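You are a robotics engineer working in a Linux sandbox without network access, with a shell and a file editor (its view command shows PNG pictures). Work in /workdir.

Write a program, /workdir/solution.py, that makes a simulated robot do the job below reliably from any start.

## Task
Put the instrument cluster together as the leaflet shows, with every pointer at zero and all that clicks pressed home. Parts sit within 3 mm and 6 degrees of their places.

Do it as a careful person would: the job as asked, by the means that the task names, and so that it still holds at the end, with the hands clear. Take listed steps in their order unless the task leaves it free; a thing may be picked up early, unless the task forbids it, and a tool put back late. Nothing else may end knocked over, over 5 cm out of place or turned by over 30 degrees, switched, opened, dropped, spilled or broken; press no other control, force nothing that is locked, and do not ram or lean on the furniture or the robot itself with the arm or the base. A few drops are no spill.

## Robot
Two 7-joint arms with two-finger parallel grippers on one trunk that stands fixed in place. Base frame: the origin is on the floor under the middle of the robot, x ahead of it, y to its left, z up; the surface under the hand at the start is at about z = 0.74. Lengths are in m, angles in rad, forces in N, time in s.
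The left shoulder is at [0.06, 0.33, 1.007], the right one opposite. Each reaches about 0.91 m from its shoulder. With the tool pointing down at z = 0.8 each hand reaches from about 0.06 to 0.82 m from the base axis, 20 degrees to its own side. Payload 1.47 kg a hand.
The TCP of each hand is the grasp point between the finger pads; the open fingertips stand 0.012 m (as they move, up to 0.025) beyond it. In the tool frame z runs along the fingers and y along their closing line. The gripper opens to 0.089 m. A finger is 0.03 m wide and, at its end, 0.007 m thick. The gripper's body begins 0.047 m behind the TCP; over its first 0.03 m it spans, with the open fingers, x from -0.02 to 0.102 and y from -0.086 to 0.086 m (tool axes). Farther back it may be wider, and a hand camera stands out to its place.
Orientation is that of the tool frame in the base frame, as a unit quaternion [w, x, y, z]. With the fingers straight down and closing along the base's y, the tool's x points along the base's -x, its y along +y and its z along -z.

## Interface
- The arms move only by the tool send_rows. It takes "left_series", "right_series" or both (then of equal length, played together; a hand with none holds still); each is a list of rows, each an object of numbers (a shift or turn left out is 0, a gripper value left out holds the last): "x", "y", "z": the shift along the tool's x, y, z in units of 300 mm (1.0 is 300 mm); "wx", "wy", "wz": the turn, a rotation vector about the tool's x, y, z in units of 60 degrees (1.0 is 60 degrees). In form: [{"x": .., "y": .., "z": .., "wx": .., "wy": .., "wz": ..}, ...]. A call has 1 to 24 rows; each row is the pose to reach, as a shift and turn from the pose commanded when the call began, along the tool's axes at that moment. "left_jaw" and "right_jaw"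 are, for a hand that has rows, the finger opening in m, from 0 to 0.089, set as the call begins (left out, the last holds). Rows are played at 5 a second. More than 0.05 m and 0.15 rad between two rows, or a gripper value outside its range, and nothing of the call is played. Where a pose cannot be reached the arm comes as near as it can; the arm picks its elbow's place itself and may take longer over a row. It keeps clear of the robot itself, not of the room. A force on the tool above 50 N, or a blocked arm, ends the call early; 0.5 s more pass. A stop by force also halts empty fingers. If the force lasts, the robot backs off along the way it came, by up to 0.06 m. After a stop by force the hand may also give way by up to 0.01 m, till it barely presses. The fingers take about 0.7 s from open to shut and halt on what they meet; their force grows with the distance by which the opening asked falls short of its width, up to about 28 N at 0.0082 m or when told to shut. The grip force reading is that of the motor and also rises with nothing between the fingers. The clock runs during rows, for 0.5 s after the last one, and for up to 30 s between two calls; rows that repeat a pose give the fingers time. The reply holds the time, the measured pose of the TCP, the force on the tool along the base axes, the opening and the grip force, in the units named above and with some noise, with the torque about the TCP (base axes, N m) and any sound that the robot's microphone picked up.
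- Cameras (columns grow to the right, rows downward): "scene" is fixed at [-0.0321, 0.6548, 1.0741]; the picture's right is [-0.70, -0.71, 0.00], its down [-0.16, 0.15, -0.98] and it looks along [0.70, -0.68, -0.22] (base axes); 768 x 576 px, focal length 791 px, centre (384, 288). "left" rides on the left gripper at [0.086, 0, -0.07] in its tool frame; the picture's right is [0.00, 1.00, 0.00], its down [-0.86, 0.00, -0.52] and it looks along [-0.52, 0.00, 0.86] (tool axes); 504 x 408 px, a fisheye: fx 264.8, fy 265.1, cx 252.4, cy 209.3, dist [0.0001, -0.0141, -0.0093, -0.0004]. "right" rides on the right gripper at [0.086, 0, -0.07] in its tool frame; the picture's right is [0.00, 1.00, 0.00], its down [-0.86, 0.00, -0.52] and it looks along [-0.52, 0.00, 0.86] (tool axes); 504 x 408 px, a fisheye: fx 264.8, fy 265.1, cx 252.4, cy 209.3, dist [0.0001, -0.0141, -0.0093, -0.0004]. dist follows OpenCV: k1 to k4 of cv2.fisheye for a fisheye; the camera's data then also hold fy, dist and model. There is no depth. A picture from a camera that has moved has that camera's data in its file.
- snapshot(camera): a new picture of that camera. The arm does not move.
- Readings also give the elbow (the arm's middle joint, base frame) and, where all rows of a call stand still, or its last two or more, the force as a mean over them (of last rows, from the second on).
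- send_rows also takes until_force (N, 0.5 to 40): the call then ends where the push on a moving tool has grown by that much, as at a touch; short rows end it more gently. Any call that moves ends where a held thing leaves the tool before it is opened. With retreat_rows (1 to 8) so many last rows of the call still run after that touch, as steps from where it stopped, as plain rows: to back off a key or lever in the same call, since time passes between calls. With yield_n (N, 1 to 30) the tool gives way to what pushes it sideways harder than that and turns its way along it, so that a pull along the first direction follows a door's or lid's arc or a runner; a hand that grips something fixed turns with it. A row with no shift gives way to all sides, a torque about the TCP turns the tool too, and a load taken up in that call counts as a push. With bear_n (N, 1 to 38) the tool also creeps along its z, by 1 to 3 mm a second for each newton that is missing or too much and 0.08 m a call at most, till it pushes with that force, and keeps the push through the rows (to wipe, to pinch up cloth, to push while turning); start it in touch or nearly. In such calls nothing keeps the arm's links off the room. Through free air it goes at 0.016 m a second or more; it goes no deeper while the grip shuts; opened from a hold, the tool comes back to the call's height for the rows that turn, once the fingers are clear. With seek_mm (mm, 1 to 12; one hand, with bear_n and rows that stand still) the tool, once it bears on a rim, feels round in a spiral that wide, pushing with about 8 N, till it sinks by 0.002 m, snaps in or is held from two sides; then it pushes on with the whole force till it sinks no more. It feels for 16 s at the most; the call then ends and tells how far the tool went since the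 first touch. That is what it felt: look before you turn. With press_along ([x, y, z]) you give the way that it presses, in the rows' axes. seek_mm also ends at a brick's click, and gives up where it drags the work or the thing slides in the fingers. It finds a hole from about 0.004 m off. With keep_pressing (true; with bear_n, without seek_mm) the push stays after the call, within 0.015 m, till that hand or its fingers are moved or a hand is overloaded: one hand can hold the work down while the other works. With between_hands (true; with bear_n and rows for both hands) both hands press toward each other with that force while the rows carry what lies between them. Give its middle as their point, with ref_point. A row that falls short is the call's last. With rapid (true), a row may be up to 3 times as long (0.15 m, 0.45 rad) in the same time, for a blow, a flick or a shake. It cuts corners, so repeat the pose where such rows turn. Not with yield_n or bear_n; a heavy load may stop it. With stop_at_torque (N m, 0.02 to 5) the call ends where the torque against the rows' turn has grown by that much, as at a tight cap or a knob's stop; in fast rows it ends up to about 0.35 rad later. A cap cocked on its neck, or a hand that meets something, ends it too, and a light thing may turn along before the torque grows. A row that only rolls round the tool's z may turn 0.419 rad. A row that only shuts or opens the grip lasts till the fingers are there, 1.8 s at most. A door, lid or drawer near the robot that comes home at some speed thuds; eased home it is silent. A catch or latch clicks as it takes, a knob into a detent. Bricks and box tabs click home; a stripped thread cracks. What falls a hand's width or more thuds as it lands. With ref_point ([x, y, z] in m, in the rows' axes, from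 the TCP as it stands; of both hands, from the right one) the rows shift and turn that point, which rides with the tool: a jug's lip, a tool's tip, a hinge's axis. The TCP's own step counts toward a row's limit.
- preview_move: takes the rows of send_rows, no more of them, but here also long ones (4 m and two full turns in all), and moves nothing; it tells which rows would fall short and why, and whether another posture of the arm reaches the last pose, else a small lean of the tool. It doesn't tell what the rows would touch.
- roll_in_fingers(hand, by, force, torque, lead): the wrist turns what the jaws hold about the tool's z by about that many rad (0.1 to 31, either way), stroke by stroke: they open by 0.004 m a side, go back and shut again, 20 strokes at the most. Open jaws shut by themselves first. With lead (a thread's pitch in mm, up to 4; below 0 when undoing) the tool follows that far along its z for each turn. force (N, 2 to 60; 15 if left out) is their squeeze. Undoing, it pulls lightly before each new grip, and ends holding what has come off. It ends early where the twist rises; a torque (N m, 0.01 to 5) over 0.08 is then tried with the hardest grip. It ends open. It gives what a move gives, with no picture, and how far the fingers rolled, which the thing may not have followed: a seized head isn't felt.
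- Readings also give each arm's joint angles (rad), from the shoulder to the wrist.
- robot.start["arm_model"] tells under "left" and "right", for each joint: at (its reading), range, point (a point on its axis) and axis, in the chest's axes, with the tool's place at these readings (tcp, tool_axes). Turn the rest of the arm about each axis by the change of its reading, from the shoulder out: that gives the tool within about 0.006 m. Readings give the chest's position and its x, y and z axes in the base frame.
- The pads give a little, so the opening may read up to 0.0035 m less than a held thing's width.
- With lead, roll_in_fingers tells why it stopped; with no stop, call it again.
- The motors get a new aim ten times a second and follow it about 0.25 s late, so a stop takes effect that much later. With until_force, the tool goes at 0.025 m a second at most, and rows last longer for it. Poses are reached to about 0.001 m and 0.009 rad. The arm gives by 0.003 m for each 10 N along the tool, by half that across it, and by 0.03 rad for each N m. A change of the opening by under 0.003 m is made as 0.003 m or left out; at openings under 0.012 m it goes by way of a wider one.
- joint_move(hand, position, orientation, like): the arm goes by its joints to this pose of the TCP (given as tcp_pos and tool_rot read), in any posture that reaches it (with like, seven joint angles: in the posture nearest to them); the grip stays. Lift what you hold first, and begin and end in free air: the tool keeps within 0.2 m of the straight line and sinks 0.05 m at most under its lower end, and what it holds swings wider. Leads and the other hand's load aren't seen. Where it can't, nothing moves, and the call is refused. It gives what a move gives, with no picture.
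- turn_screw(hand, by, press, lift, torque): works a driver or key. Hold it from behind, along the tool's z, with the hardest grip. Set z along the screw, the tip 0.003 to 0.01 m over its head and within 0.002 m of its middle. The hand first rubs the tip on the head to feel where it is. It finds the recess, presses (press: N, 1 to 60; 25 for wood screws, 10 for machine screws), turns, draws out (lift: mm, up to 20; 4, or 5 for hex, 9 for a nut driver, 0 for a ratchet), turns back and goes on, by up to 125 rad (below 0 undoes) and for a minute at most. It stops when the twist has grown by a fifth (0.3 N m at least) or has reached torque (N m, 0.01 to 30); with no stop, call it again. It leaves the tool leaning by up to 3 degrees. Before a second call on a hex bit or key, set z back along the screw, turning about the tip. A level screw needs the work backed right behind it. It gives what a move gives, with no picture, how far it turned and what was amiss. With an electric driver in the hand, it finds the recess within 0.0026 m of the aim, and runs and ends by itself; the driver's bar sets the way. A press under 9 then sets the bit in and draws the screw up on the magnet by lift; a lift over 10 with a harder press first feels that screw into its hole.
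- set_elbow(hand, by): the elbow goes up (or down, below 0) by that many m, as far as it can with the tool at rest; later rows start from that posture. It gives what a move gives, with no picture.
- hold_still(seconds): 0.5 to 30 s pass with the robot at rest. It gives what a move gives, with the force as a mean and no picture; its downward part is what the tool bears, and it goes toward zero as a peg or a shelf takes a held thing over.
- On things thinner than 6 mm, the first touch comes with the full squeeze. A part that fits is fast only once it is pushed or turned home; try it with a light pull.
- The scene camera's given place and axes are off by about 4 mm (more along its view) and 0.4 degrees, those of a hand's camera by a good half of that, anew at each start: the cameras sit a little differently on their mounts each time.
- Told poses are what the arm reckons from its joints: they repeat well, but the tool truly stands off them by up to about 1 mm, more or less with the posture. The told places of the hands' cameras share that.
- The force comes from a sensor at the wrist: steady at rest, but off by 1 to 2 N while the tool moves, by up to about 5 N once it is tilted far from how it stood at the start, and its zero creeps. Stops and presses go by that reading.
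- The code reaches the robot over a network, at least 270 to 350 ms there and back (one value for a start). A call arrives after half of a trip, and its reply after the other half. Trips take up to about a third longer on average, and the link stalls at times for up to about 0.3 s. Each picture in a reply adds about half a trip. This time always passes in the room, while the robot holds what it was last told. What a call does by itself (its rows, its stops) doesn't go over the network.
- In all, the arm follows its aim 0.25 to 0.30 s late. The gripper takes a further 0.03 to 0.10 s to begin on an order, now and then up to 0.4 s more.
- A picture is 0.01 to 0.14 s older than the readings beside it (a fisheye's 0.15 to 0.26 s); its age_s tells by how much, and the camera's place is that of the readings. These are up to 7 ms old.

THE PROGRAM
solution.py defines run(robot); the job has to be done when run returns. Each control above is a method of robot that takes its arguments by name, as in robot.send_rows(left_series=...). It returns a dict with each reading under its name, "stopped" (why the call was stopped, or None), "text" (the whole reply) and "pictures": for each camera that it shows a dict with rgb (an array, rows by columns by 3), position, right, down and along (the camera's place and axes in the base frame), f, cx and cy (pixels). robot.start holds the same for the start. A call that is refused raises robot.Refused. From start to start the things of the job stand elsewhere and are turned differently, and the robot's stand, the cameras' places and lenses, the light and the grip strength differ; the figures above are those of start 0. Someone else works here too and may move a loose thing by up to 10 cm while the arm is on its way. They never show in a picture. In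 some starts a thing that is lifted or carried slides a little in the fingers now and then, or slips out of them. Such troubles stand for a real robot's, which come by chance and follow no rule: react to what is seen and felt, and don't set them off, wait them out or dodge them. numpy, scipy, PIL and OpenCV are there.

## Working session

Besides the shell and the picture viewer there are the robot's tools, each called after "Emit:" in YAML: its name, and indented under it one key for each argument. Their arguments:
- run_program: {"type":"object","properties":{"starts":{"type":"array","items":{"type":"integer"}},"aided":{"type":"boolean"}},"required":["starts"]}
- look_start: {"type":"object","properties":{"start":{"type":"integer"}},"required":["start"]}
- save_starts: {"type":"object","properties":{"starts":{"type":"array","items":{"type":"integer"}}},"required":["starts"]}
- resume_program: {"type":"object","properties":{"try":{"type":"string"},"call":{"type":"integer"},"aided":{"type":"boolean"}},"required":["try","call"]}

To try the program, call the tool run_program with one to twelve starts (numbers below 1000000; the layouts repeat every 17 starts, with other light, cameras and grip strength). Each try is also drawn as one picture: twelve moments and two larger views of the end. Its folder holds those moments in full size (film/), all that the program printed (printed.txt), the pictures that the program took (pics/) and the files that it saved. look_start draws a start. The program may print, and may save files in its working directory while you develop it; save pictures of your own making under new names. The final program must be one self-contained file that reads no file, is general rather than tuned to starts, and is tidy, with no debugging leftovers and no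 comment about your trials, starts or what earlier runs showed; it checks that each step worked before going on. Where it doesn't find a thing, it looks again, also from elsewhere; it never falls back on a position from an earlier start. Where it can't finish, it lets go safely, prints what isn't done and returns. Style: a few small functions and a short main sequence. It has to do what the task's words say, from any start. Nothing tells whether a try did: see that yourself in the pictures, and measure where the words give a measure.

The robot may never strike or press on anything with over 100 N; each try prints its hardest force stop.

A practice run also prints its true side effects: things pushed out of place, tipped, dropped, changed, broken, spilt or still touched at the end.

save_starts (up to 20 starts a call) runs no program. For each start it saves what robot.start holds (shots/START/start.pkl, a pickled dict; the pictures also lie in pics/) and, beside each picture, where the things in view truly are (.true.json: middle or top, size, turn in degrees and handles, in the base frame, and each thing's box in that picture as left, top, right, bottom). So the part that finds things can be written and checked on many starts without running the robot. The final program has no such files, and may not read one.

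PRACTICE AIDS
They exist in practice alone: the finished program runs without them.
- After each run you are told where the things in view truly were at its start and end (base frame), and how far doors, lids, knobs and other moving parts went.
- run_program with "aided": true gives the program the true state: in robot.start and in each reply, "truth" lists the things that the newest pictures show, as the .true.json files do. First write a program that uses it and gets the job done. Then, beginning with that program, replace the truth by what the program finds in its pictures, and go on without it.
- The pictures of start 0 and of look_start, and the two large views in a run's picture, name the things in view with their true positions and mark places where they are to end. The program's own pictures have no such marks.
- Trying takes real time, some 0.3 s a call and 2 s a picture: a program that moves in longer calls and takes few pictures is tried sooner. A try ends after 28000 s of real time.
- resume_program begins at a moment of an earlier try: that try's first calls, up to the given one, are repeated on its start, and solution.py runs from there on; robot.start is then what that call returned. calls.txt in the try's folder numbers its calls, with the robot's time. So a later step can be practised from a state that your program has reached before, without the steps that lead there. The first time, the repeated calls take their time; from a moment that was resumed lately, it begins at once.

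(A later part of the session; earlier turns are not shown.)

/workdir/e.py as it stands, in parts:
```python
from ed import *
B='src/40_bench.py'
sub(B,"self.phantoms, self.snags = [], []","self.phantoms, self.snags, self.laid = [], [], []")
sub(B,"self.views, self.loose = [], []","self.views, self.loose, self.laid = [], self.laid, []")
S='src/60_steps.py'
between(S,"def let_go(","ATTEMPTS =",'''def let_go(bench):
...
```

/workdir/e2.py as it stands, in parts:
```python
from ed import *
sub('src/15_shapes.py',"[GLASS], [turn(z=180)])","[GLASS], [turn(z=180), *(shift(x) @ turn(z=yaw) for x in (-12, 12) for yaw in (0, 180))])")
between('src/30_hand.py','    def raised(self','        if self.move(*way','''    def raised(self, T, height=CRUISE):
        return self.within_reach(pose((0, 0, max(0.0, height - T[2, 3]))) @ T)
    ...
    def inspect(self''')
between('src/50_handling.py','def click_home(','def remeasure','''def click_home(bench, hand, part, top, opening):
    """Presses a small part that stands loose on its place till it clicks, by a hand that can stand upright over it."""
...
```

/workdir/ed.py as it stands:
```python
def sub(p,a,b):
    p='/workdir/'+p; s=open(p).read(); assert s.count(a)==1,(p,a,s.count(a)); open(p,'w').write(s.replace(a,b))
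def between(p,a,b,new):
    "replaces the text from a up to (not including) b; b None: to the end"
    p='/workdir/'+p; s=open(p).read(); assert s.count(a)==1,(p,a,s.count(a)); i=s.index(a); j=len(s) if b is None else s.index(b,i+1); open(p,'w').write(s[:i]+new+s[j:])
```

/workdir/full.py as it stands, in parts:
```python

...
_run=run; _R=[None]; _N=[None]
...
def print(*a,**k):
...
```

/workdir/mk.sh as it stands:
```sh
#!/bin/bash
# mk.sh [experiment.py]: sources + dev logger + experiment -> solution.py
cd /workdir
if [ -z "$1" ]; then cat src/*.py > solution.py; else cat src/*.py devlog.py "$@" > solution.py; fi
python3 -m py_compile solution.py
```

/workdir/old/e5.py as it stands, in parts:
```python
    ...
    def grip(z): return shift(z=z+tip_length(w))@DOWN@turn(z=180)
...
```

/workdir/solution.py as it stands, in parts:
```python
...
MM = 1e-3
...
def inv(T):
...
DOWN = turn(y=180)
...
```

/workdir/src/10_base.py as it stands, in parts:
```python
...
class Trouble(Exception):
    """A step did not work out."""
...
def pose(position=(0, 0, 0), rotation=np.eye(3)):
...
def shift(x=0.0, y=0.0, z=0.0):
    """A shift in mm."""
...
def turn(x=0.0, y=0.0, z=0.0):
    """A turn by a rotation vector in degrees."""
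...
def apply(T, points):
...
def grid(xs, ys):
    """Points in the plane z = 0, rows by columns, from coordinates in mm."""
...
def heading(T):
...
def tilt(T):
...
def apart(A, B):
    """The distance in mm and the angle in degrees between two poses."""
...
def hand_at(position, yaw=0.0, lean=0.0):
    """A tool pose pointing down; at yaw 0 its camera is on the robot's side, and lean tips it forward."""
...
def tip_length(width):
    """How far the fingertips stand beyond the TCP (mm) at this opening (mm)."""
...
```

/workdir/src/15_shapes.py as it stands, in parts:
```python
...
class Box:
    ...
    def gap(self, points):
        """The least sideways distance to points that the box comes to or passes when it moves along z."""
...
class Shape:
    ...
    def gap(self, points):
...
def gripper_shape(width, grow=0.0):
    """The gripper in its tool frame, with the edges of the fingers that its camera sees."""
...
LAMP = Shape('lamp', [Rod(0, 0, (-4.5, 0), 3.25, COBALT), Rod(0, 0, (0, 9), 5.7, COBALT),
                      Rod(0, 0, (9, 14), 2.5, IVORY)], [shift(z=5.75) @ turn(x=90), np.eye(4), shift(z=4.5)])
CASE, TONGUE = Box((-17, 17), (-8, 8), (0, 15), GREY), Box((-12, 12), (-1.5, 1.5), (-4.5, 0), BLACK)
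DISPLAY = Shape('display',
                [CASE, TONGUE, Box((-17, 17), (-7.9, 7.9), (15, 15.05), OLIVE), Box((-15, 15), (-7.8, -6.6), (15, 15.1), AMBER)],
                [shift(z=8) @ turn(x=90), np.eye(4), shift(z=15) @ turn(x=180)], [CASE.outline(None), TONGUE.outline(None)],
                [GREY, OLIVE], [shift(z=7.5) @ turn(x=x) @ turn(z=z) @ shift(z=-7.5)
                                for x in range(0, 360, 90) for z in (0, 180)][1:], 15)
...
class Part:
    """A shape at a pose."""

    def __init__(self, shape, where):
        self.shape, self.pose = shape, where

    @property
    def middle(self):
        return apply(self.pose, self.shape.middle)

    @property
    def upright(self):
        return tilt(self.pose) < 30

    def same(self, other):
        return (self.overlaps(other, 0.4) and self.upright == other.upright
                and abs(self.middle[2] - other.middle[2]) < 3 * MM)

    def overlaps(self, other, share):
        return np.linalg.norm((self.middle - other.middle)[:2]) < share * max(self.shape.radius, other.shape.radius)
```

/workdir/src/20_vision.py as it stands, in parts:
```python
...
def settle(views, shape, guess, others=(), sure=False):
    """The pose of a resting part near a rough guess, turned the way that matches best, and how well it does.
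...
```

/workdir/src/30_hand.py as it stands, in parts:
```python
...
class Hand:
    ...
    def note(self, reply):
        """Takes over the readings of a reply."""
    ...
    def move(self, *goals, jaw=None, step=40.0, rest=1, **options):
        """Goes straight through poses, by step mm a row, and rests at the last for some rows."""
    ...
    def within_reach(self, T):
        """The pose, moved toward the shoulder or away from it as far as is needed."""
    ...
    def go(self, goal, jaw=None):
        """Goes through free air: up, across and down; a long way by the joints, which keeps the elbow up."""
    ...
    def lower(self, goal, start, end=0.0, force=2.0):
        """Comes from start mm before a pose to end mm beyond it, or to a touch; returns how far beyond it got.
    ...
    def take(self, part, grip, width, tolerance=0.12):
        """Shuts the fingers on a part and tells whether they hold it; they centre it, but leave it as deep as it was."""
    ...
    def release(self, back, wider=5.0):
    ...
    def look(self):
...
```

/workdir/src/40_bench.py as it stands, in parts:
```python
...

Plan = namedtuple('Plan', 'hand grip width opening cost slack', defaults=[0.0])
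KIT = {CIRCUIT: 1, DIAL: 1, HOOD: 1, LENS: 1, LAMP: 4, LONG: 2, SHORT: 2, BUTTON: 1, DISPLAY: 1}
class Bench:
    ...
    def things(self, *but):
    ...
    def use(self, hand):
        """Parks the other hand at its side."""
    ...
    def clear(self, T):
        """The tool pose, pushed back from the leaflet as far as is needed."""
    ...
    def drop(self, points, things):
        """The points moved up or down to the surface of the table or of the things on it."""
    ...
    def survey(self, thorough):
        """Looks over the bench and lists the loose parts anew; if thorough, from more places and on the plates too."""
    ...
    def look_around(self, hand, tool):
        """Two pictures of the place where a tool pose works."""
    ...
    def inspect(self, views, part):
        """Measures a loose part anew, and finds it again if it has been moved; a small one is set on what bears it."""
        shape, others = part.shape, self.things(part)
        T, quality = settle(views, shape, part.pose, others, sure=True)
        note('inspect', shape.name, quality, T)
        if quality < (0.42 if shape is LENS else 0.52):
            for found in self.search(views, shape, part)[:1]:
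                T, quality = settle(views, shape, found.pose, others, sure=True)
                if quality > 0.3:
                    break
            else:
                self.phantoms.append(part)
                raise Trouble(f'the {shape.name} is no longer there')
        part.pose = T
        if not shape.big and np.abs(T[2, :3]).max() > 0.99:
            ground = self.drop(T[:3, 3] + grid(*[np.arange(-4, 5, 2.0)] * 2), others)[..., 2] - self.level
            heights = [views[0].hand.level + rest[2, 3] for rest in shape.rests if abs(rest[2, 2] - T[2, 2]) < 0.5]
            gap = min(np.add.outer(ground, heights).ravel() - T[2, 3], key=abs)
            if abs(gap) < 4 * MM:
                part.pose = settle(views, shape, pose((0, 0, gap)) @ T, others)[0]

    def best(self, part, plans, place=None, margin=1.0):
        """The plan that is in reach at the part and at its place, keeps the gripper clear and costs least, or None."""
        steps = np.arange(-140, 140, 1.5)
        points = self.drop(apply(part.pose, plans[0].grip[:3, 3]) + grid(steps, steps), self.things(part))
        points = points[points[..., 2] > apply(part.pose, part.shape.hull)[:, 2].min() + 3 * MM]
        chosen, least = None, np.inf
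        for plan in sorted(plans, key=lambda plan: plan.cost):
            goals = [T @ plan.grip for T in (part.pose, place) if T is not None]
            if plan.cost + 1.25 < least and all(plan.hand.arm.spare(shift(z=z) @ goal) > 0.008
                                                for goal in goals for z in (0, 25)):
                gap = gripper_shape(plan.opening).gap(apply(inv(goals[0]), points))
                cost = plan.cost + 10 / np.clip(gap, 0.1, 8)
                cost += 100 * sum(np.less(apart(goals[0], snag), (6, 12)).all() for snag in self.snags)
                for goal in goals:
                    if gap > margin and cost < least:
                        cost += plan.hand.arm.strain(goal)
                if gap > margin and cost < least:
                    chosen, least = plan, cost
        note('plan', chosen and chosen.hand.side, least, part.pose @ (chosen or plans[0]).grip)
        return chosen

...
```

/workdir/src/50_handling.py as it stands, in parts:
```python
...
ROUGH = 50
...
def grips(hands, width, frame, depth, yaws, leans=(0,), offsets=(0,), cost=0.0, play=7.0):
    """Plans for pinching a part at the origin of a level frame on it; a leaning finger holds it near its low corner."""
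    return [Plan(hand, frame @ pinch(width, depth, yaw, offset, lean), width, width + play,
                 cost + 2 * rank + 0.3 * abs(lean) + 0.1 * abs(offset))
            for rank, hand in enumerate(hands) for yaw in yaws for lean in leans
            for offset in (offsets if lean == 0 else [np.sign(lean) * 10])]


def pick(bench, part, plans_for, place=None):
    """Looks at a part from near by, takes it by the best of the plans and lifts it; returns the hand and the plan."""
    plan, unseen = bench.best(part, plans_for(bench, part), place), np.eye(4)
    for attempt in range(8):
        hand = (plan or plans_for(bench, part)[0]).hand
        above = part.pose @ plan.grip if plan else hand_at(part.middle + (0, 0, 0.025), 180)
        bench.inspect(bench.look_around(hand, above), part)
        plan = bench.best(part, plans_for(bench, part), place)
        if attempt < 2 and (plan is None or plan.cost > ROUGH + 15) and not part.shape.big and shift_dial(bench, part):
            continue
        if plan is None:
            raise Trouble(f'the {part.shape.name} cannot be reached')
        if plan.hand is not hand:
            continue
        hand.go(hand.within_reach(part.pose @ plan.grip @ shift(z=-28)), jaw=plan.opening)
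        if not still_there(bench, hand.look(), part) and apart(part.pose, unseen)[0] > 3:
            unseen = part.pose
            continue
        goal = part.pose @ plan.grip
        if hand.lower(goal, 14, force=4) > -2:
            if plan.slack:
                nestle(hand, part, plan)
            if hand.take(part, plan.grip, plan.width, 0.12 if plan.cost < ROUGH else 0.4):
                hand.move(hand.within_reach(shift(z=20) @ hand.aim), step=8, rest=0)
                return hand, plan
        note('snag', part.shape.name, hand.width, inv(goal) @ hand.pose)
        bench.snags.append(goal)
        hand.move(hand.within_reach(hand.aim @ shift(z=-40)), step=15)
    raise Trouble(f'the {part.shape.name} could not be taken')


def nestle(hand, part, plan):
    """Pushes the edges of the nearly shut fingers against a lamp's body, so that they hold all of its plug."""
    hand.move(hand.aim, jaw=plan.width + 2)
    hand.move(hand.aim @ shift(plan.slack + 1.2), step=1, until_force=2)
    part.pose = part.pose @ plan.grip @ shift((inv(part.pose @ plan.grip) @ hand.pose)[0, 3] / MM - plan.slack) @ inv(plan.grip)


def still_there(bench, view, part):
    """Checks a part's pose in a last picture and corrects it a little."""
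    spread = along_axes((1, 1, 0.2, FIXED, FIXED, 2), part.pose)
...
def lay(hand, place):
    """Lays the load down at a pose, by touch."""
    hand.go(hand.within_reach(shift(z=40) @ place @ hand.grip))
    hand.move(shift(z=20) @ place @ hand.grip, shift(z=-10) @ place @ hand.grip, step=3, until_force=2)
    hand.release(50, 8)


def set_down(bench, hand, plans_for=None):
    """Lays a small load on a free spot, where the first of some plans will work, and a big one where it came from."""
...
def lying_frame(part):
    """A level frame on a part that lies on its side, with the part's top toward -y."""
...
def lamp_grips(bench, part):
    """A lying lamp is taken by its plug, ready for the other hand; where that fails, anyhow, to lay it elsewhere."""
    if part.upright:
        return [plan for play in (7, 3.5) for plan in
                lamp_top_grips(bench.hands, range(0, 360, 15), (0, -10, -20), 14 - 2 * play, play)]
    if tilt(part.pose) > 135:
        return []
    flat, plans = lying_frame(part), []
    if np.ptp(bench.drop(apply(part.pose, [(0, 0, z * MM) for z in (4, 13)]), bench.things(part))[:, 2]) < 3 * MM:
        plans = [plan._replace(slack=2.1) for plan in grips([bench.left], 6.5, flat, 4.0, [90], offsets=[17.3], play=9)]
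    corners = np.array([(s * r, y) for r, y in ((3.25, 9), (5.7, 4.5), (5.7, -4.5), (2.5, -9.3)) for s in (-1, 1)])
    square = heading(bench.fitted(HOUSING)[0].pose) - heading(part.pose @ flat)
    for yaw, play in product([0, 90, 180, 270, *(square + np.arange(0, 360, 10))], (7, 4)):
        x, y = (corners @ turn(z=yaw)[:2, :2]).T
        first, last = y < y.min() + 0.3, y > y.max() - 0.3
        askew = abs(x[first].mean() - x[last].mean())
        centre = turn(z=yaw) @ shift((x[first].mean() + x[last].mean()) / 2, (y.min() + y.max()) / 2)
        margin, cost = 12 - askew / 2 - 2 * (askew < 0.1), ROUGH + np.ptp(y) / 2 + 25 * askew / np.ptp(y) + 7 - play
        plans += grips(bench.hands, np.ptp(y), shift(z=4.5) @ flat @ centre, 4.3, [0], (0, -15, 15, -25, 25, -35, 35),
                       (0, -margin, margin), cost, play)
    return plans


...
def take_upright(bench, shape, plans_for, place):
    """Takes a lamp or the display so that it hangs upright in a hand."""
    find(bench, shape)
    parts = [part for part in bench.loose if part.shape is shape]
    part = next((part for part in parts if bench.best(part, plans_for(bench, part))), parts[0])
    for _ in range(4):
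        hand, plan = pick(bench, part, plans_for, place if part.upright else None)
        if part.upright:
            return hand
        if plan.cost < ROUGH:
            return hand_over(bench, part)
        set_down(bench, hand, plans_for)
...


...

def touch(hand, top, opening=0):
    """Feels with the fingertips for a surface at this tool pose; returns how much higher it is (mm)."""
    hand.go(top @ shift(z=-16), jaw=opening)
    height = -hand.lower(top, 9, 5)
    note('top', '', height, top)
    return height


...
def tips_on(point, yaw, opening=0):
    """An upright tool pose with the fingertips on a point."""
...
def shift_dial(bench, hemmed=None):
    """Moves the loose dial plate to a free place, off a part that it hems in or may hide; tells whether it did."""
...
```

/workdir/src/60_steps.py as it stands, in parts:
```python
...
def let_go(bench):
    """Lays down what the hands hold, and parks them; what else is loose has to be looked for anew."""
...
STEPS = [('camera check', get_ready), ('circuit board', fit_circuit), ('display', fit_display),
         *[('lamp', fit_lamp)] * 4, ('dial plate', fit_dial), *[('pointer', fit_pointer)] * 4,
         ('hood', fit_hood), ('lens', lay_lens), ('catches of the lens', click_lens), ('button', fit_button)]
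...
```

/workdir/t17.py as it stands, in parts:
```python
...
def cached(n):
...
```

View /workdir/v/a.png

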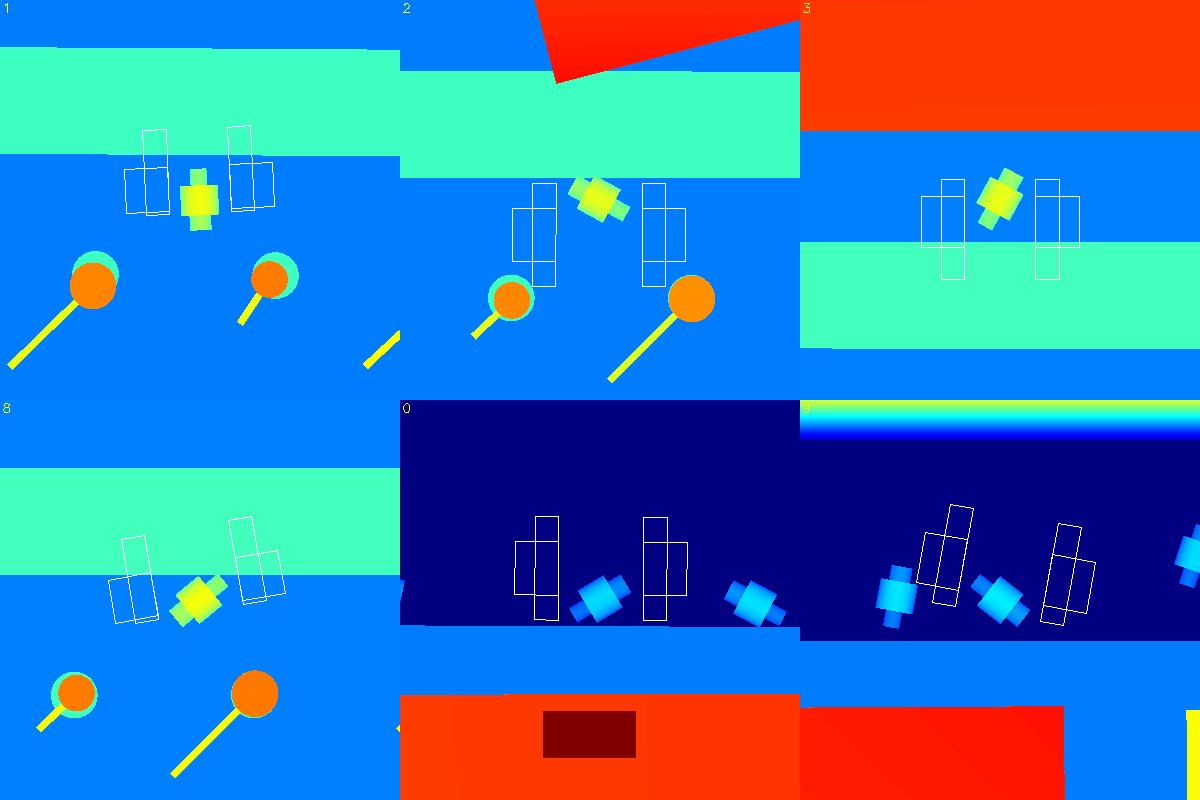

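```bash
cd /workdir && cat > e_.py <<'E'
from ed import *
H='src/50_handling.py'; S='src/60_steps.py'; A='src/30_hand.py'; B='src/40_bench.py'
between(H,'def pick(','def nestle(','''def pick(bench, part, plans_for, place=None):
    """Looks at a part from near by, takes it by the best of the plans and lifts it; returns the hand and the plan."""
    plan, unseen = bench.best(part, plans_for(bench, part), place), np.eye(4)
    for attempt in range(9):
        hand = plan.hand if plan else bench.left if part.middle[1] > 0 else bench.right
        above = part.pose @ plan.grip if plan else hand_at(part.middle + (0, 0, 0.025), 180)
        bench.inspect(bench.look_around(hand, above), part)
        plan = bench.best(part, plans_for(bench, part), place)
        if attempt < 4 and not part.shape.big and (plan is None or plan.cost > ROUGH + 19):
            if shove(bench, part) or shift_dial(bench, part):
                plan = bench.best(part, plans_for(bench, part), place)
                continue
        if plan is None:
            raise Trouble(f'the {part.shape.name} cannot be reached')
        if plan.hand is not hand:
            continue
        hand.go(hand.within_reach(part.pose @ plan.grip @ shift(z=-28)), jaw=plan.opening)
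        if not still_there(bench, hand.look(), part) and apart(part.pose, unseen)[0] > 3:
            unseen = part.pose
            continue
        goal = part.pose @ plan.grip
        if hand.lower(goal, 14, force=4) > -2:
            if plan.slack:
                nestle(hand, part, plan)
            if hand.take(part, plan.grip, plan.width, 0.12 if plan.cost < ROUGH else 0.4):
                hand.move(hand.within_reach(shift(z=20) @ hand.aim), step=8, rest=0)
                return hand, plan
        note('snag', part.shape.name, hand.width, inv(goal) @ hand.pose)
        bench.snags.append(goal)
        hand.move(hand.within_reach(hand.aim @ shift(z=-40)), step=15)
    raise Trouble(f'the {part.shape.name} could not be taken')


def ways_out(bench, part):
    """Level frames under a small part, each with a distance along its x at which the ground is more open."""
    foot, steps = pose((*part.middle[:2], part.bottom)), np.arange(-60, 60, 1.5)
    ground = apply(inv(foot), bench.drop(apply(foot, grid(steps, steps)), bench.things(part))) / MM
    uneven, ways = ground[np.abs(ground[..., 2]) > 3, :2], []
    for direction, distance in product(range(0, 360, 15), (10, 17, 24)):
        path = np.linspace(0, distance, 4)[:, None, None] * turn(z=direction)[:2, 0]
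        room = np.linalg.norm(uneven - path, axis=2).min(1, initial=30)
        if room[1:].min() >= room[0] and (room[-1] > room[0] + 4 or part.inverted):
            ways.append((room[-1] - 0.2 * distance, foot @ turn(z=direction), distance))
    return [way[1:] for way in sorted(ways, key=lambda way: -way[0])]


def shove(bench, part):
    """Pushes a part that is hemmed in into the open, or one that stands on its head over; tells whether it did."""
    for way, distance in ways_out(bench, part):
        into, rear = inv(part.pose) @ way, apply(inv(way) @ part.pose, part.shape.hull)[:, 0].min() / MM - 3
        plans = [Plan(hand, into @ shift(rear - half, 0, height) @ tips_on((0, 0, 0), yaw), 0, 0, height / 3 - half / 3)
                 for hand in bench.hands for height in ([9] if part.inverted else [2, 7, 9])
                 for yaw, half in ((0, 15.5), (180, 15.5), (90, 7), (270, 7))]
        push = way @ shift(distance + 3) @ inv(way)
        plan = bench.best(part, plans, push @ part.pose)
        if plan and gripper_shape(0).gap(apply(inv(push @ part.pose @ plan.grip), bench.obstacles(part))) > 1.5:
            hand, start = bench.use(plan.hand), part.pose @ plan.grip
            touch(hand, start, beyond=2)
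            start = pose((0, 0, (hand.pose - start)[2, 3] + 0.8 * MM)) @ start
            hand.move(start, push @ start, step=2, until_force=5)
            hand.move(shift(z=30) @ hand.aim, step=10)
            part.pose = push @ part.pose
            note('shove', part.shape.name, distance, start)
            return True
    return False


''')
sub(H,'''def touch(hand, top, opening=0):''','def touch(hand, top, opening=0, beyond=5):')
sub(H,'-hand.lower(top, 9, 5)','-hand.lower(top, 9, beyond)')
sub(H,'''    hand.go(hand.within_reach(shift(z=40) @ place @ hand.grip))
    hand.move(shift(z=20) @ place @ hand.grip, shift(z=-10) @ place @ hand.grip, step=3, until_force=2)
    hand.release(50, 8)
''','''    hand.go(hand.within_reach(shift(z=40) @ place @ hand.grip))
    hand.load.pose, hand.load = place, None
    hand.move(shift(z=20) @ place @ hand.grip, shift(z=-10) @ place @ hand.grip, step=3, until_force=2)
    hand.release(50, 8)
''')
sub(B,'''    def best(self, part, plans, place=None, margin=1.0):
        """The plan that is in reach at the part and at its place, keeps the gripper clear and costs least, or None."""
        steps = np.arange(-140, 140, 1.5)
        points = self.drop(apply(part.pose, plans[0].grip[:3, 3]) + grid(steps, steps), self.things(part))
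        points = points[points[..., 2] > apply(part.pose, part.shape.hull)[:, 2].min() + 3 * MM]
        chosen, least = None, np.inf
''','''    def obstacles(self, part):
        """Points on top of what stands up around a part."""
        steps = np.arange(-140, 140, 1.5) * (1.35 if part.shape.big else 1)
        points = self.drop(part.middle + grid(steps, steps), self.things(part))
        return points[points[..., 2] > part.bottom + 3 * MM]

    def best(self, part, plans, place=None, margin=1.0):
        """The plan that is in reach at the part and at its place, keeps the gripper clear and costs least, or None."""
        points, chosen, least = self.obstacles(part), None, np.inf
''')
sub(B,"part.pose @ (chosen or plans[0]).grip)","part.pose @ chosen.grip if chosen else part.pose)")
sub(B,'''            if abs(gap) < 4 * MM:
                part.pose = settle(views, shape, pose((0, 0, gap)) @ T, others)[0]
''','''            grounded, better = settle(views, shape, pose((0, 0, gap)) @ T, others)
            if abs(gap) < 4 * MM or better > quality:
                part.pose = grounded
''')
sub(H,'''    if tilt(part.pose) > 135:
        return []''','''    if part.inverted:
        return []''')
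sub(H,'''    if tilt(part.pose) > 135:
        return grips(''','''    if part.inverted:
        return grips(''')
sub('src/15_shapes.py','''    def same(self''','''    @property
    def inverted(self):
        return tilt(self.pose) > 135

    @property
    def bottom(self):
        return apply(self.pose, self.shape.hull)[:, 2].min()

    def same(self''')
sub('src/15_shapes.py',"[shift(z=5.75) @ turn(x=90), np.eye(4), shift(z=4.5)])","\n             [shift(z=5.75) @ turn(x=90), np.eye(4), shift(z=4.5), shift(z=14) @ turn(x=180)])")
E
python3 e_.py; ./mk.sh; cat > t77.py <<'E'
from t17 import *
import dev,time,types
class FH(Exception): pass
def stop(hand,top,opening=0,beyond=5): raise FH(hand.side,top)
dev.touch=stop
for n in eval(sys.argv[1]):
    B,T,H=cached(n); got=[]; dev.note=lambda w,name,m,P: got.append((m,P)); s='%d:'%n; B.use=lambda h:h
    for p in B.loose:
        if p.shape is LAMP:
            pl=B.best(p,lamp_grips(B,p))
            if pl.cost>61:
                t0=time.process_time(); W=ways_out(B,p); s+='\n  (%d,%d,%d) c%.0f ways %d'%(*p.middle*1e3,pl.cost,len(W))
                if W: s+=' best %d/%d'%(heading(W[0][0]),W[0][1])
                got.clear()
                try: shove(B,p); s+=' no'
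                except FH as e:
                    side,top=e.args; w=W[len(got)-1]; s+=' -> %s dir %d/%d yaw %d h %.1f'%(side,heading(w[0]),w[1],heading(top@DOWN),(top[2,3]-p.bottom)*1e3-tip_length(0))
                    q=Part(LAMP,w[0]@shift(w[1])@inv(w[0])@p.pose); B.loose.remove(p); pl=B.best(q,lamp_grips(B,q)); B.loose.insert(0,p); s+=' then c%.0f'%got[-1][0]
                s+=' %.1fs'%(time.process_time()-t0)
    print(s,flush=True)
E
OMP_NUM_THREADS=1 python3 t77.py "0,1,2,3,4,8,9,10,14,15"
```

```text
0:
  (728,155,746) c65 ways 31 best 0/24 -> left dir -59/24 yaw 30 h 9.0 then c3 1.8s
  (729,202,746) c66 ways 31 best 0/24 no 2.1s
1:
2:
  (583,305,753) c68 ways 28 best 180/17 -> left dir 180/17 yaw -90 h 7.0 then c62 0.4s
3:
  (533,293,753) c67 ways 0 no 0.1s
4:
  (796,331,744) c61 ways 0 no 0.0s
8:
  (378,84,753) c62 ways 2 best -90/17 -> right dir -90/17 yaw -90 h 7.0 then c58 0.4s
9:
  (734,131,745) c61 ways 23 best 14/17 -> left dir 29/17 yaw 120 h 9.0 then c61 1.1s
  (746,41,745) c61 ways 6 best 59/10 no 0.4s
  (733,100,745) c70 ways 24 best -14/17 -> left dir -14/17 yaw 75 h 9.0 then c62 0.4s
10:
  (795,326,744) c61 ways 0 no 0.0s
  (794,187,745) c68 ways 0 no 0.1s
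  (792,243,745) c64 ways 0 no 0.1s
14:
  (840,55,745) c67 ways 28 best 0/10 no 1.0s
  (868,189,745) c71 ways 0 no 0.0s
15:
  (399,364,745) c61 ways 30 best 180/17 -> left dir -165/17 yaw -165 h 9.0 then c5 0.4s
```

```bash
cd /workdir && sed -i 's/for p in B.loose:/for p in list(B.loose):/' t77.py && OMP_NUM_THREADS=1 python3 t77.py "0,1,2,3,8,9"
```

```text
0:
  (728,155,746) c65 ways 31 best 0/24 -> left dir -59/24 yaw 30 h 9.0 then c3 2.7s
  (729,202,746) c66 ways 31 best 0/24 no 3.3s
1:
2:
  (583,305,753) c68 ways 28 best 180/17 -> left dir 180/17 yaw -90 h 7.0 then c62 0.7s
3:
  (533,293,753) c67 ways 0 no 0.1s
8:
  (378,84,753) c62 ways 2 best -90/17 -> right dir -90/17 yaw -90 h 7.0 then c58 0.8s
9:
  (734,131,745) c61 ways 23 best 14/17 -> left dir 29/17 yaw 120 h 9.0 then c61 1.1s
  (746,41,745) c61 ways 6 best 59/10 no 0.3s
  (733,100,745) c70 ways 24 best -14/17 -> left dir -14/17 yaw 75 h 9.0 then c62 0.4s
```

```bash
cd /workdir && cat > e_.py <<'E'
from ed import *
H='src/50_handling.py'; S='src/60_steps.py'; A='src/30_hand.py'; B='src/40_bench.py'
sub(B,"Plan = namedtuple('Plan', 'hand grip width opening cost slack', defaults=[0.0])",
"""# A rough plan takes a part only to lay it down elsewhere; slack is the room left beside a lamp's body (mm).
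Plan = namedtuple('Plan', 'hand grip width opening cost rough slack', defaults=[False, 0.0])""")
sub(B,"chosen, least = plan, cost","chosen, least = plan._replace(cost=cost), cost")
sub(H,"cost + 2 * rank + 0.3 * abs(lean) + 0.1 * abs(offset))","cost + 2 * rank + 0.3 * abs(lean) + 0.1 * abs(offset), cost >= ROUGH)")
sub(H,"0.12 if plan.cost < ROUGH else 0.4","0.4 if plan.rough else 0.12")
sub(H,"        if plan.cost < ROUGH:\n","        if not plan.rough:\n")
E
python3 e_.py; sed -i 's/pl.cost>61/pl.cost>66/' t77.py;  OMP_NUM_THREADS=1 python3 t77.py "0,1,2,3,8,9"
```

```text
0:
  (728,155,746) c69 ways 31 best 0/24 -> left dir -59/24 yaw 30 h 9.0 then c3 2.7s
  (729,202,746) c72 ways 31 best 0/24 no 3.3s
1:
  (527,296,752) c68 ways 9 best 165/10 -> left dir 165/10 yaw 165 h 7.0 then c62 0.5s
2:
  (583,305,753) c74 ways 28 best 180/17 -> left dir 180/17 yaw -90 h 7.0 then c62 0.4s
3:
  (533,293,753) c73 ways 0 no 0.1s
8:
9:
  (733,100,745) c73 ways 24 best -14/17 -> left dir -14/17 yaw 75 h 9.0 then c62 0.7s
```

```bash
cd /workdir && cat > e_.py <<'E'
from ed import *
H='src/50_handling.py'; S='src/60_steps.py'; A='src/30_hand.py'; B='src/40_bench.py'
sub(B,"steps = np.arange(-140, 140, 1.5) * (1.35 if part.shape.big else 1)","steps = np.arange(-180, 180, 2) if part.shape.big else np.r_[-130:-30:2, -30:30:0.5, 30:130:2]")
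E
python3 e_.py; OMP_NUM_THREADS=1 python3 t77.py "range(17)"
```

```text
0:
  (728,155,746) c72 ways 31 best 0/24 -> left dir -59/24 yaw 30 h 9.0 then c3 3.2s
  (729,202,746) c72 ways 31 best 0/24 no 4.5s
1:
  (527,296,752) c71 ways 9 best 165/10 -> left dir 165/10 yaw 165 h 7.0 then c62 0.6s
2:
  (583,305,753) c75 ways 28 best 180/17 -> left dir 180/17 yaw -90 h 7.0 then c63 0.9s
3:
  (533,293,753) c76 ways 0 no 0.1s
4:
5:
6:
7:
8:
  (481,294,753) c81 ways 23 best 150/17 -> left dir 150/17 yaw 150 h 7.0 then c70 1.0s
9:
  (733,100,745) c73 ways 24 best -14/17 -> left dir -14/17 yaw 75 h 9.0 then c62 0.8s
10:
  (794,187,745) c69 ways 0 no 0.1s
11:
12:
13:
14:
  (840,55,745) c68 ways 28 best 0/10 no 2.0s
  (868,189,745) c72 ways 0 no 0.0s
15:
16:
```

```bash
cd /workdir && cat > x.py <<'E'
TRIES=1
def exp(bench):
    for part in [p for p in bench.loose if p.shape is LAMP]:
        plan = bench.best(part, lamp_grips(bench, part))
        if plan is None or plan.cost > 66:
            try:
                hand, plan = pick(bench, part, lamp_grips)
                set_down(bench, hand, lamp_grips)
            except Trouble as t:
                print(t); let_go(bench)
        elif abs(part.middle[0]-.362)<.008 and abs(part.middle[1]-.148)<.01:
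            old=lambda b,p: [plan._replace(slack=2.6) for plan in grips([bench.left], 6.5, lying_frame(p), 4.0, [90], offsets=[17.3], play=9)]
            try:
                hand, plan = pick(bench, part, lambda b,p: old(b,p) if not bench.snags else lamp_grips(b,p))
                set_down(bench, hand, lamp_grips)
            except Trouble as t:
                print(t); let_go(bench); bench.survey(False)
            hand=take_upright(bench, DISPLAY, display_grips, None)
            set_down(bench, hand)
            hand=take_upright(bench, DISPLAY, display_grips, None)
            set_down(bench, hand)
STEPS[1:] = [('exp', exp)]
E
./mk.sh full.py x.py
```

```text
(no output)
```

Emit:
run_program:
  starts: [0,1,2,8,9,33]
  aided: true

```text
start 0: the program ran to its end; ended at 311 s after 138 calls; force stops 0; side effects: none; picture: runs/032_start0/film.png
truly, at the start (base frame, m): cluster circuit board middle [0.653, -0.08, 0.786], turned -90.0 degrees; dial plate middle [0.653, 0.205, 0.763], turned -90.0 degrees; blue dial lamp middle [0.532, 0.091, 0.754], turned -98.0 degrees; blue dial lamp middle [0.734, 0.271, 0.746], turned -10.0 degrees; mileage display middle [0.534, 0.339, 0.756], turned 18.0 degrees; long orange pointer middle [0.494, 0.129, 0.759], turned -90.0 degrees; long orange pointer middle [0.494, 0.237, 0.759], turned -90.0 degrees; short orange pointer middle [0.5, 0.177, 0.759], turned -90.0 degrees; short orange pointer middle [0.5, 0.285, 0.759], turned -90.0 degrees; black cluster hood middle [0.487, -0.408, 0.759], turned -96.0 degrees; clear cluster lens middle [0.634, -0.424, 0.763], turned -96.0 degrees; red trip button middle [0.42, -0.009, 0.754], turned -32.0 degrees; cluster housing middle [0.503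, -0.08, 0.763], turned -90.0 degrees; wide blue kit board middle [0.565, 0.058, 0.75], turned -90.0 degrees; small blue kit board middle [0.554, -0.415, 0.753], turned -96.0 degrees
truly, at the end (base frame, m): cluster circuit board middle [0.653, -0.08, 0.786], turned -90.0 degrees; dial plate middle [0.81, 0.208, 0.755], turned 91.0 degrees; blue dial lamp middle [0.532, 0.091, 0.754], turned -98.0 degrees; blue dial lamp middle [0.453, 0.205, 0.754], turned 28.0 degrees; blue dial lamp middle [0.445, 0.155, 0.754], turned 91.0 degrees; blue dial lamp middle [0.466, 0.287, 0.754], turned -91.0 degrees; mileage display middle [0.534, 0.339, 0.756], turned 18.0 degrees; long orange pointer middle [0.494, 0.129, 0.759], turned -90.0 degrees; long orange pointer middle [0.494, 0.237, 0.759], turned -90.0 degrees; short orange pointer middle [0.5, 0.177, 0.759], turned -90.0 degrees; short orange pointer middle [0.5, 0.285, 0.759], turned -90.0 degrees; black cluster hood middle [0.487, -0.408, 0.759], turned -96.0 degrees; clear cluster lens middle [0.634, -0.424, 0.763], turned -96.0 degrees; red trip button middle [0.42, -0.009, 0.754], turned -32.0 degrees; small blue kit board middle [0.554, -0.415, 0.753], turned -96.0 degrees
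138 The cluster is put together.
138 cpu 146

start 1: the program ran to its end; ended at 194 s after 91 calls; force stops 0; side effects: none; picture: runs/032_start1/film.png
truly, at the start (base frame, m): cluster circuit board middle [0.653, 0.02, 0.786], turned -90.0 degrees; dial plate middle [0.727, 0.319, 0.759], turned 1.0 degrees; blue dial lamp middle [0.553, 0.2, 0.754], turned 11.0 degrees; blue dial lamp middle [0.528, 0.296, 0.754], turned -91.0 degrees; blue dial lamp middle [0.446, 0.245, 0.754], turned -42.0 degrees; blue dial lamp middle [0.413, 0.266, 0.754], turned -146.0 degrees; mileage display middle [0.601, 0.409, 0.756], turned -105.0 degrees; long orange pointer middle [0.494, 0.229, 0.759], turned -90.0 degrees; long orange pointer middle [0.494, 0.337, 0.759], turned -90.0 degrees; short orange pointer middle [0.5, 0.277, 0.759], turned -90.0 degrees; short orange pointer middle [0.5, 0.385, 0.759], turned -90.0 degrees; black cluster hood middle [0.504, -0.302, 0.759], turned -97.0 degrees; clear cluster lens middle [0.651, -0.32, 0.763], turned -97.0 degrees; red trip button middle [0.404, 0.079, 0.746], turned 120.0 degrees; wide blue kit board middle [0.565, 0.158, 0.75], turned -90.0 degrees; cluster housing middle [0.503, 0.02, 0.763], turned -90.0 degrees
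truly, at the end (base frame, m): cluster circuit board middle [0.653, 0.02, 0.786], turned -90.0 degrees; dial plate middle [0.727, 0.319, 0.759], turned 1.0 degrees; blue dial lamp middle [0.554, 0.2, 0.754], turned 1.0 degrees; blue dial lamp middle [0.462, 0.287, 0.754], turned -89.0 degrees; blue dial lamp middle [0.447, 0.244, 0.754], turned -40.0 degrees; mileage display middle [0.601, 0.409, 0.756], turned -105.0 degrees; long orange pointer middle [0.494, 0.229, 0.759], turned -90.0 degrees; long orange pointer middle [0.494, 0.337, 0.759], turned -90.0 degrees; short orange pointer middle [0.5, 0.277, 0.759], turned -90.0 degrees; short orange pointer middle [0.5, 0.385, 0.759], turned -90.0 degrees; black cluster hood middle [0.504, -0.302, 0.759], turned -97.0 degrees; clear cluster lens middle [0.651, -0.32, 0.763], turned -97.0 degrees; red trip button middle [0.404, 0.079, 0.746], turned 120.0 degrees; small blue kit board middle [0.572, -0.311, 0.753], turned -97.0 degrees; wide blue kit board middle [0.565, 0.158, 0.75], turned -90.0 degrees
91 The cluster is put together.
91 cpu 124

start 2: the program ran to its end; ended at 230 s after 101 calls; force stops 0; side effects: none; picture: runs/032_start2/film.png
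truly, at the start (base frame, m): cluster circuit board middle [0.703, -0.03, 0.786], turned -90.0 degrees; dial plate middle [0.75, 0.304, 0.759], turned 15.0 degrees; blue dial lamp middle [0.582, 0.306, 0.754], turned -21.0 degrees; blue dial lamp middle [0.481, 0.053, 0.754], turned -37.0 degrees; blue dial lamp middle [0.484, 0.154, 0.754], turned -111.0 degrees; blue dial lamp middle [0.427, 0.247, 0.746], turned -124.0 degrees; mileage display middle [0.505, 0.378, 0.756], turned -51.0 degrees; long orange pointer middle [0.544, 0.179, 0.759], turned -90.0 degrees; long orange pointer middle [0.544, 0.287, 0.759], turned -90.0 degrees; short orange pointer middle [0.55, 0.227, 0.759], turned -90.0 degrees; short orange pointer middle [0.55, 0.335, 0.759], turned -90.0 degrees; black cluster hood middle [0.545, -0.377, 0.759], turned -80.0 degrees; clear cluster lens middle [0.691, -0.352, 0.763], turned -80.0 degrees; red trip button middle [0.627, 0.141, 0.754], turned 156.0 degrees; cluster housing middle [0.553, -0.03, 0.763], turned -90.0 degrees; wide blue kit board middle [0.615, 0.108, 0.75], turned -90.0 degrees
truly, at the end (base frame, m): cluster circuit board middle [0.703, -0.03, 0.786], turned -90.0 degrees; dial plate middle [0.75, 0.304, 0.759], turned 15.0 degrees; blue dial lamp middle [0.496, 0.204, 0.754], turned -135.0 degrees; blue dial lamp middle [0.481, 0.053, 0.754], turned -37.0 degrees; blue dial lamp middle [0.427, 0.247, 0.746], turned -124.0 degrees; mileage display middle [0.505, 0.378, 0.756], turned -51.0 degrees; long orange pointer middle [0.544, 0.179, 0.759], turned -90.0 degrees; long orange pointer middle [0.544, 0.287, 0.759], turned -90.0 degrees; short orange pointer middle [0.55, 0.227, 0.759], turned -90.0 degrees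; short orange pointer middle [0.55, 0.335, 0.759], turned -90.0 degrees; black cluster hood middle [0.545, -0.377, 0.759], turned -80.0 degrees; clear cluster lens middle [0.691, -0.352, 0.763], turned -80.0 degrees; red trip button middle [0.627, 0.141, 0.754], turned 156.0 degrees; small blue kit board middle [0.612, -0.366, 0.753], turned -80.0 degrees
101 The cluster is put together.
101 cpu 142

start 8: the program ran to its end; ended at 189 s after 91 calls; force stops 0; side effects: none; picture: runs/032_start8/film.png
truly, at the start (base frame, m): cluster circuit board middle [0.603, -0.03, 0.786], turned -90.0 degrees; dial plate middle [0.626, 0.278, 0.759], turned 77.0 degrees; blue dial lamp middle [0.391, 0.218, 0.754], turned 70.0 degrees; blue dial lamp middle [0.378, 0.084, 0.754], turned 21.0 degrees; blue dial lamp middle [0.566, 0.116, 0.754], turned -78.0 degrees; blue dial lamp middle [0.481, 0.293, 0.755], turned 151.0 degrees; mileage display middle [0.37, 0.354, 0.756], turned 145.0 degrees; long orange pointer middle [0.444, 0.179, 0.759], turned -90.0 degrees; long orange pointer middle [0.444, 0.287, 0.759], turned -90.0 degrees; short orange pointer middle [0.45, 0.227, 0.759], turned -90.0 degrees; short orange pointer middle [0.45, 0.335, 0.759], turned -90.0 degrees; black cluster hood middle [0.385, -0.37, 0.759], turned 85.0 degrees; clear cluster lens middle [0.607, -0.379, 0.763], turned -95.0 degrees; red trip button middle [0.364, 0.265, 0.754], turned -31.0 degrees; cluster housing middle [0.453, -0.03, 0.763], turned -90.0 degrees; wide blue kit board middle [0.515, 0.108, 0.75], turned -90.0 degrees
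truly, at the end (base frame, m): cluster circuit board middle [0.603, -0.03, 0.786], turned -90.0 degrees; dial plate middle [0.626, 0.279, 0.759], turned 77.0 degrees; blue dial lamp middle [0.392, 0.218, 0.754], turned 7.0 degrees; blue dial lamp middle [0.379, 0.084, 0.754], turned -35.0 degrees; blue dial lamp middle [0.567, 0.116, 0.754], turned -21.0 degrees; blue dial lamp middle [0.449, 0.135, 0.754], turned -91.0 degrees; mileage display middle [0.37, 0.354, 0.756], turned 144.0 degrees; long orange pointer middle [0.442, 0.182, 0.753], turned -5.0 degrees; long orange pointer middle [0.443, 0.286, 0.759], turned -82.0 degrees; short orange pointer middle [0.45, 0.227, 0.759], turned -90.0 degrees; short orange pointer middle [0.45, 0.335, 0.759], turned -90.0 degrees; black cluster hood middle [0.385, -0.37, 0.759], turned 85.0 degrees; clear cluster lens middle [0.607, -0.379, 0.763], turned -95.0 degrees; red trip button middle [0.364, 0.265, 0.754], turned -31.0 degrees; small blue kit board middle [0.527, -0.372, 0.753], turned -95.0 degrees
91 The cluster is put together.
91 cpu 137

start 9: the program ran to its end; ended at 199 s after 89 calls; force stops 0; side effects: none; picture: runs/032_start9/film.png
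truly, at the start (base frame, m): cluster circuit board middle [0.653, -0.08, 0.786], turned -90.0 degrees; dial plate middle [0.653, 0.205, 0.763], turned -90.0 degrees; blue dial lamp middle [0.734, 0.101, 0.746], turned -128.0 degrees; blue dial lamp middle [0.43, 0.086, 0.754], turned -29.0 degrees; blue dial lamp middle [0.747, 0.042, 0.746], turned -18.0 degrees; blue dial lamp middle [0.734, 0.131, 0.746], turned -4.0 degrees; mileage display middle [0.448, 0.354, 0.748], turned 173.0 degrees; long orange pointer middle [0.494, 0.129, 0.759], turned -90.0 degrees; long orange pointer middle [0.494, 0.237, 0.759], turned -90.0 degrees; short orange pointer middle [0.5, 0.177, 0.759], turned -90.0 degrees; short orange pointer middle [0.5, 0.285, 0.759], turned -90.0 degrees; black cluster hood middle [0.479, -0.436, 0.759], turned 99.0 degrees; clear cluster lens middle [0.655, -0.405, 0.763], turned -94.0 degrees; red trip button middle [0.427, -0.004, 0.754], turned -1.0 degrees; cluster housing middle [0.503, -0.08, 0.763], turned -90.0 degrees; small blue kit board middle [0.575, -0.4, 0.753], turned -94.0 degrees
truly, at the end (base frame, m): cluster circuit board middle [0.653, -0.08, 0.786], turned -90.0 degrees; dial plate middle [0.653, 0.205, 0.763], turned -90.0 degrees; blue dial lamp middle [0.501, 0.083, 0.754], turned -91.0 degrees; blue dial lamp middle [0.431, 0.086, 0.754], turned -18.0 degrees; blue dial lamp middle [0.747, 0.042, 0.746], turned -18.0 degrees; blue dial lamp middle [0.734, 0.131, 0.746], turned -4.0 degrees; mileage display middle [0.448, 0.354, 0.748], turned 173.0 degrees; long orange pointer middle [0.494, 0.129, 0.759], turned -90.0 degrees; long orange pointer middle [0.494, 0.237, 0.759], turned -90.0 degrees; short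 orange pointer middle [0.5, 0.177, 0.759], turned -90.0 degrees; short orange pointer middle [0.5, 0.285, 0.759], turned -90.0 degrees; black cluster hood middle [0.479, -0.436, 0.759], turned 99.0 degrees; clear cluster lens middle [0.655, -0.405, 0.763], turned -94.0 degrees; red trip button middle [0.427, -0.004, 0.754], turned -1.0 degrees; small blue kit board middle [0.575, -0.4, 0.753], turned -94.0 degrees; label feeder middle [0.776, 0.66, 0.777], turned -90.0 degrees
89 The cluster is put together.
89 cpu 131

start 33: the program ran to its end; ended at 363 s after 167 calls; force stops 0; side effects: none; picture: runs/032_start33/film.png
truly, at the start (base frame, m): cluster circuit board middle [0.603, -0.03, 0.786], turned -90.0 degrees; dial plate middle [0.639, 0.34, 0.759], turned -174.0 degrees; blue dial lamp middle [0.404, 0.333, 0.754], turned 139.0 degrees; blue dial lamp middle [0.361, 0.148, 0.754], turned 90.0 degrees; blue dial lamp middle [0.392, 0.212, 0.754], turned -167.0 degrees; blue dial lamp middle [0.688, 0.175, 0.746], turned -50.0 degrees; mileage display middle [0.484, 0.381, 0.756], turned -123.0 degrees; long orange pointer middle [0.444, 0.179, 0.759], turned -90.0 degrees; long orange pointer middle [0.444, 0.287, 0.759], turned -90.0 degrees; short orange pointer middle [0.45, 0.227, 0.759], turned -90.0 degrees; short orange pointer middle [0.45, 0.335, 0.759], turned -90.0 degrees; black cluster hood middle [0.446, -0.439, 0.759], turned 108.0 degrees; clear cluster lens middle [0.623, -0.366, 0.763], turned -90.0 degrees; red trip button middle [0.365, 0.26, 0.754], turned 55.0 degrees; wide blue kit board middle [0.515, 0.108, 0.75], turned -90.0 degrees; cluster housing middle [0.453, -0.03, 0.763], turned -90.0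 degrees
truly, at the end (base frame, m): cluster circuit board middle [0.603, -0.03, 0.786], turned -90.0 degrees; dial plate middle [0.639, 0.34, 0.759], turned -174.0 degrees; blue dial lamp middle [0.404, 0.333, 0.754], turned 139.0 degrees; blue dial lamp middle [0.452, 0.133, 0.754], turned -90.0 degrees; blue dial lamp middle [0.392, 0.212, 0.754], turned -167.0 degrees; mileage display middle [0.414, 0.249, 0.756], turned 46.0 degrees; long orange pointer middle [0.444, 0.179, 0.759], turned -90.0 degrees; long orange pointer middle [0.444, 0.287, 0.759], turned -90.0 degrees; short orange pointer middle [0.45, 0.227, 0.759], turned -90.0 degrees; short orange pointer middle [0.45, 0.335, 0.759], turned -90.0 degrees; black cluster hood middle [0.446, -0.439, 0.759], turned 108.0 degrees; clear cluster lens middle [0.623, -0.366, 0.763], turned -90.0 degrees; red trip button middle [0.365, 0.26, 0.754], turned 55.0 degrees; small blue kit board middle [0.543, -0.366, 0.753], turned -90.0 degrees
167 The cluster is put together.
167 cpu 150
```

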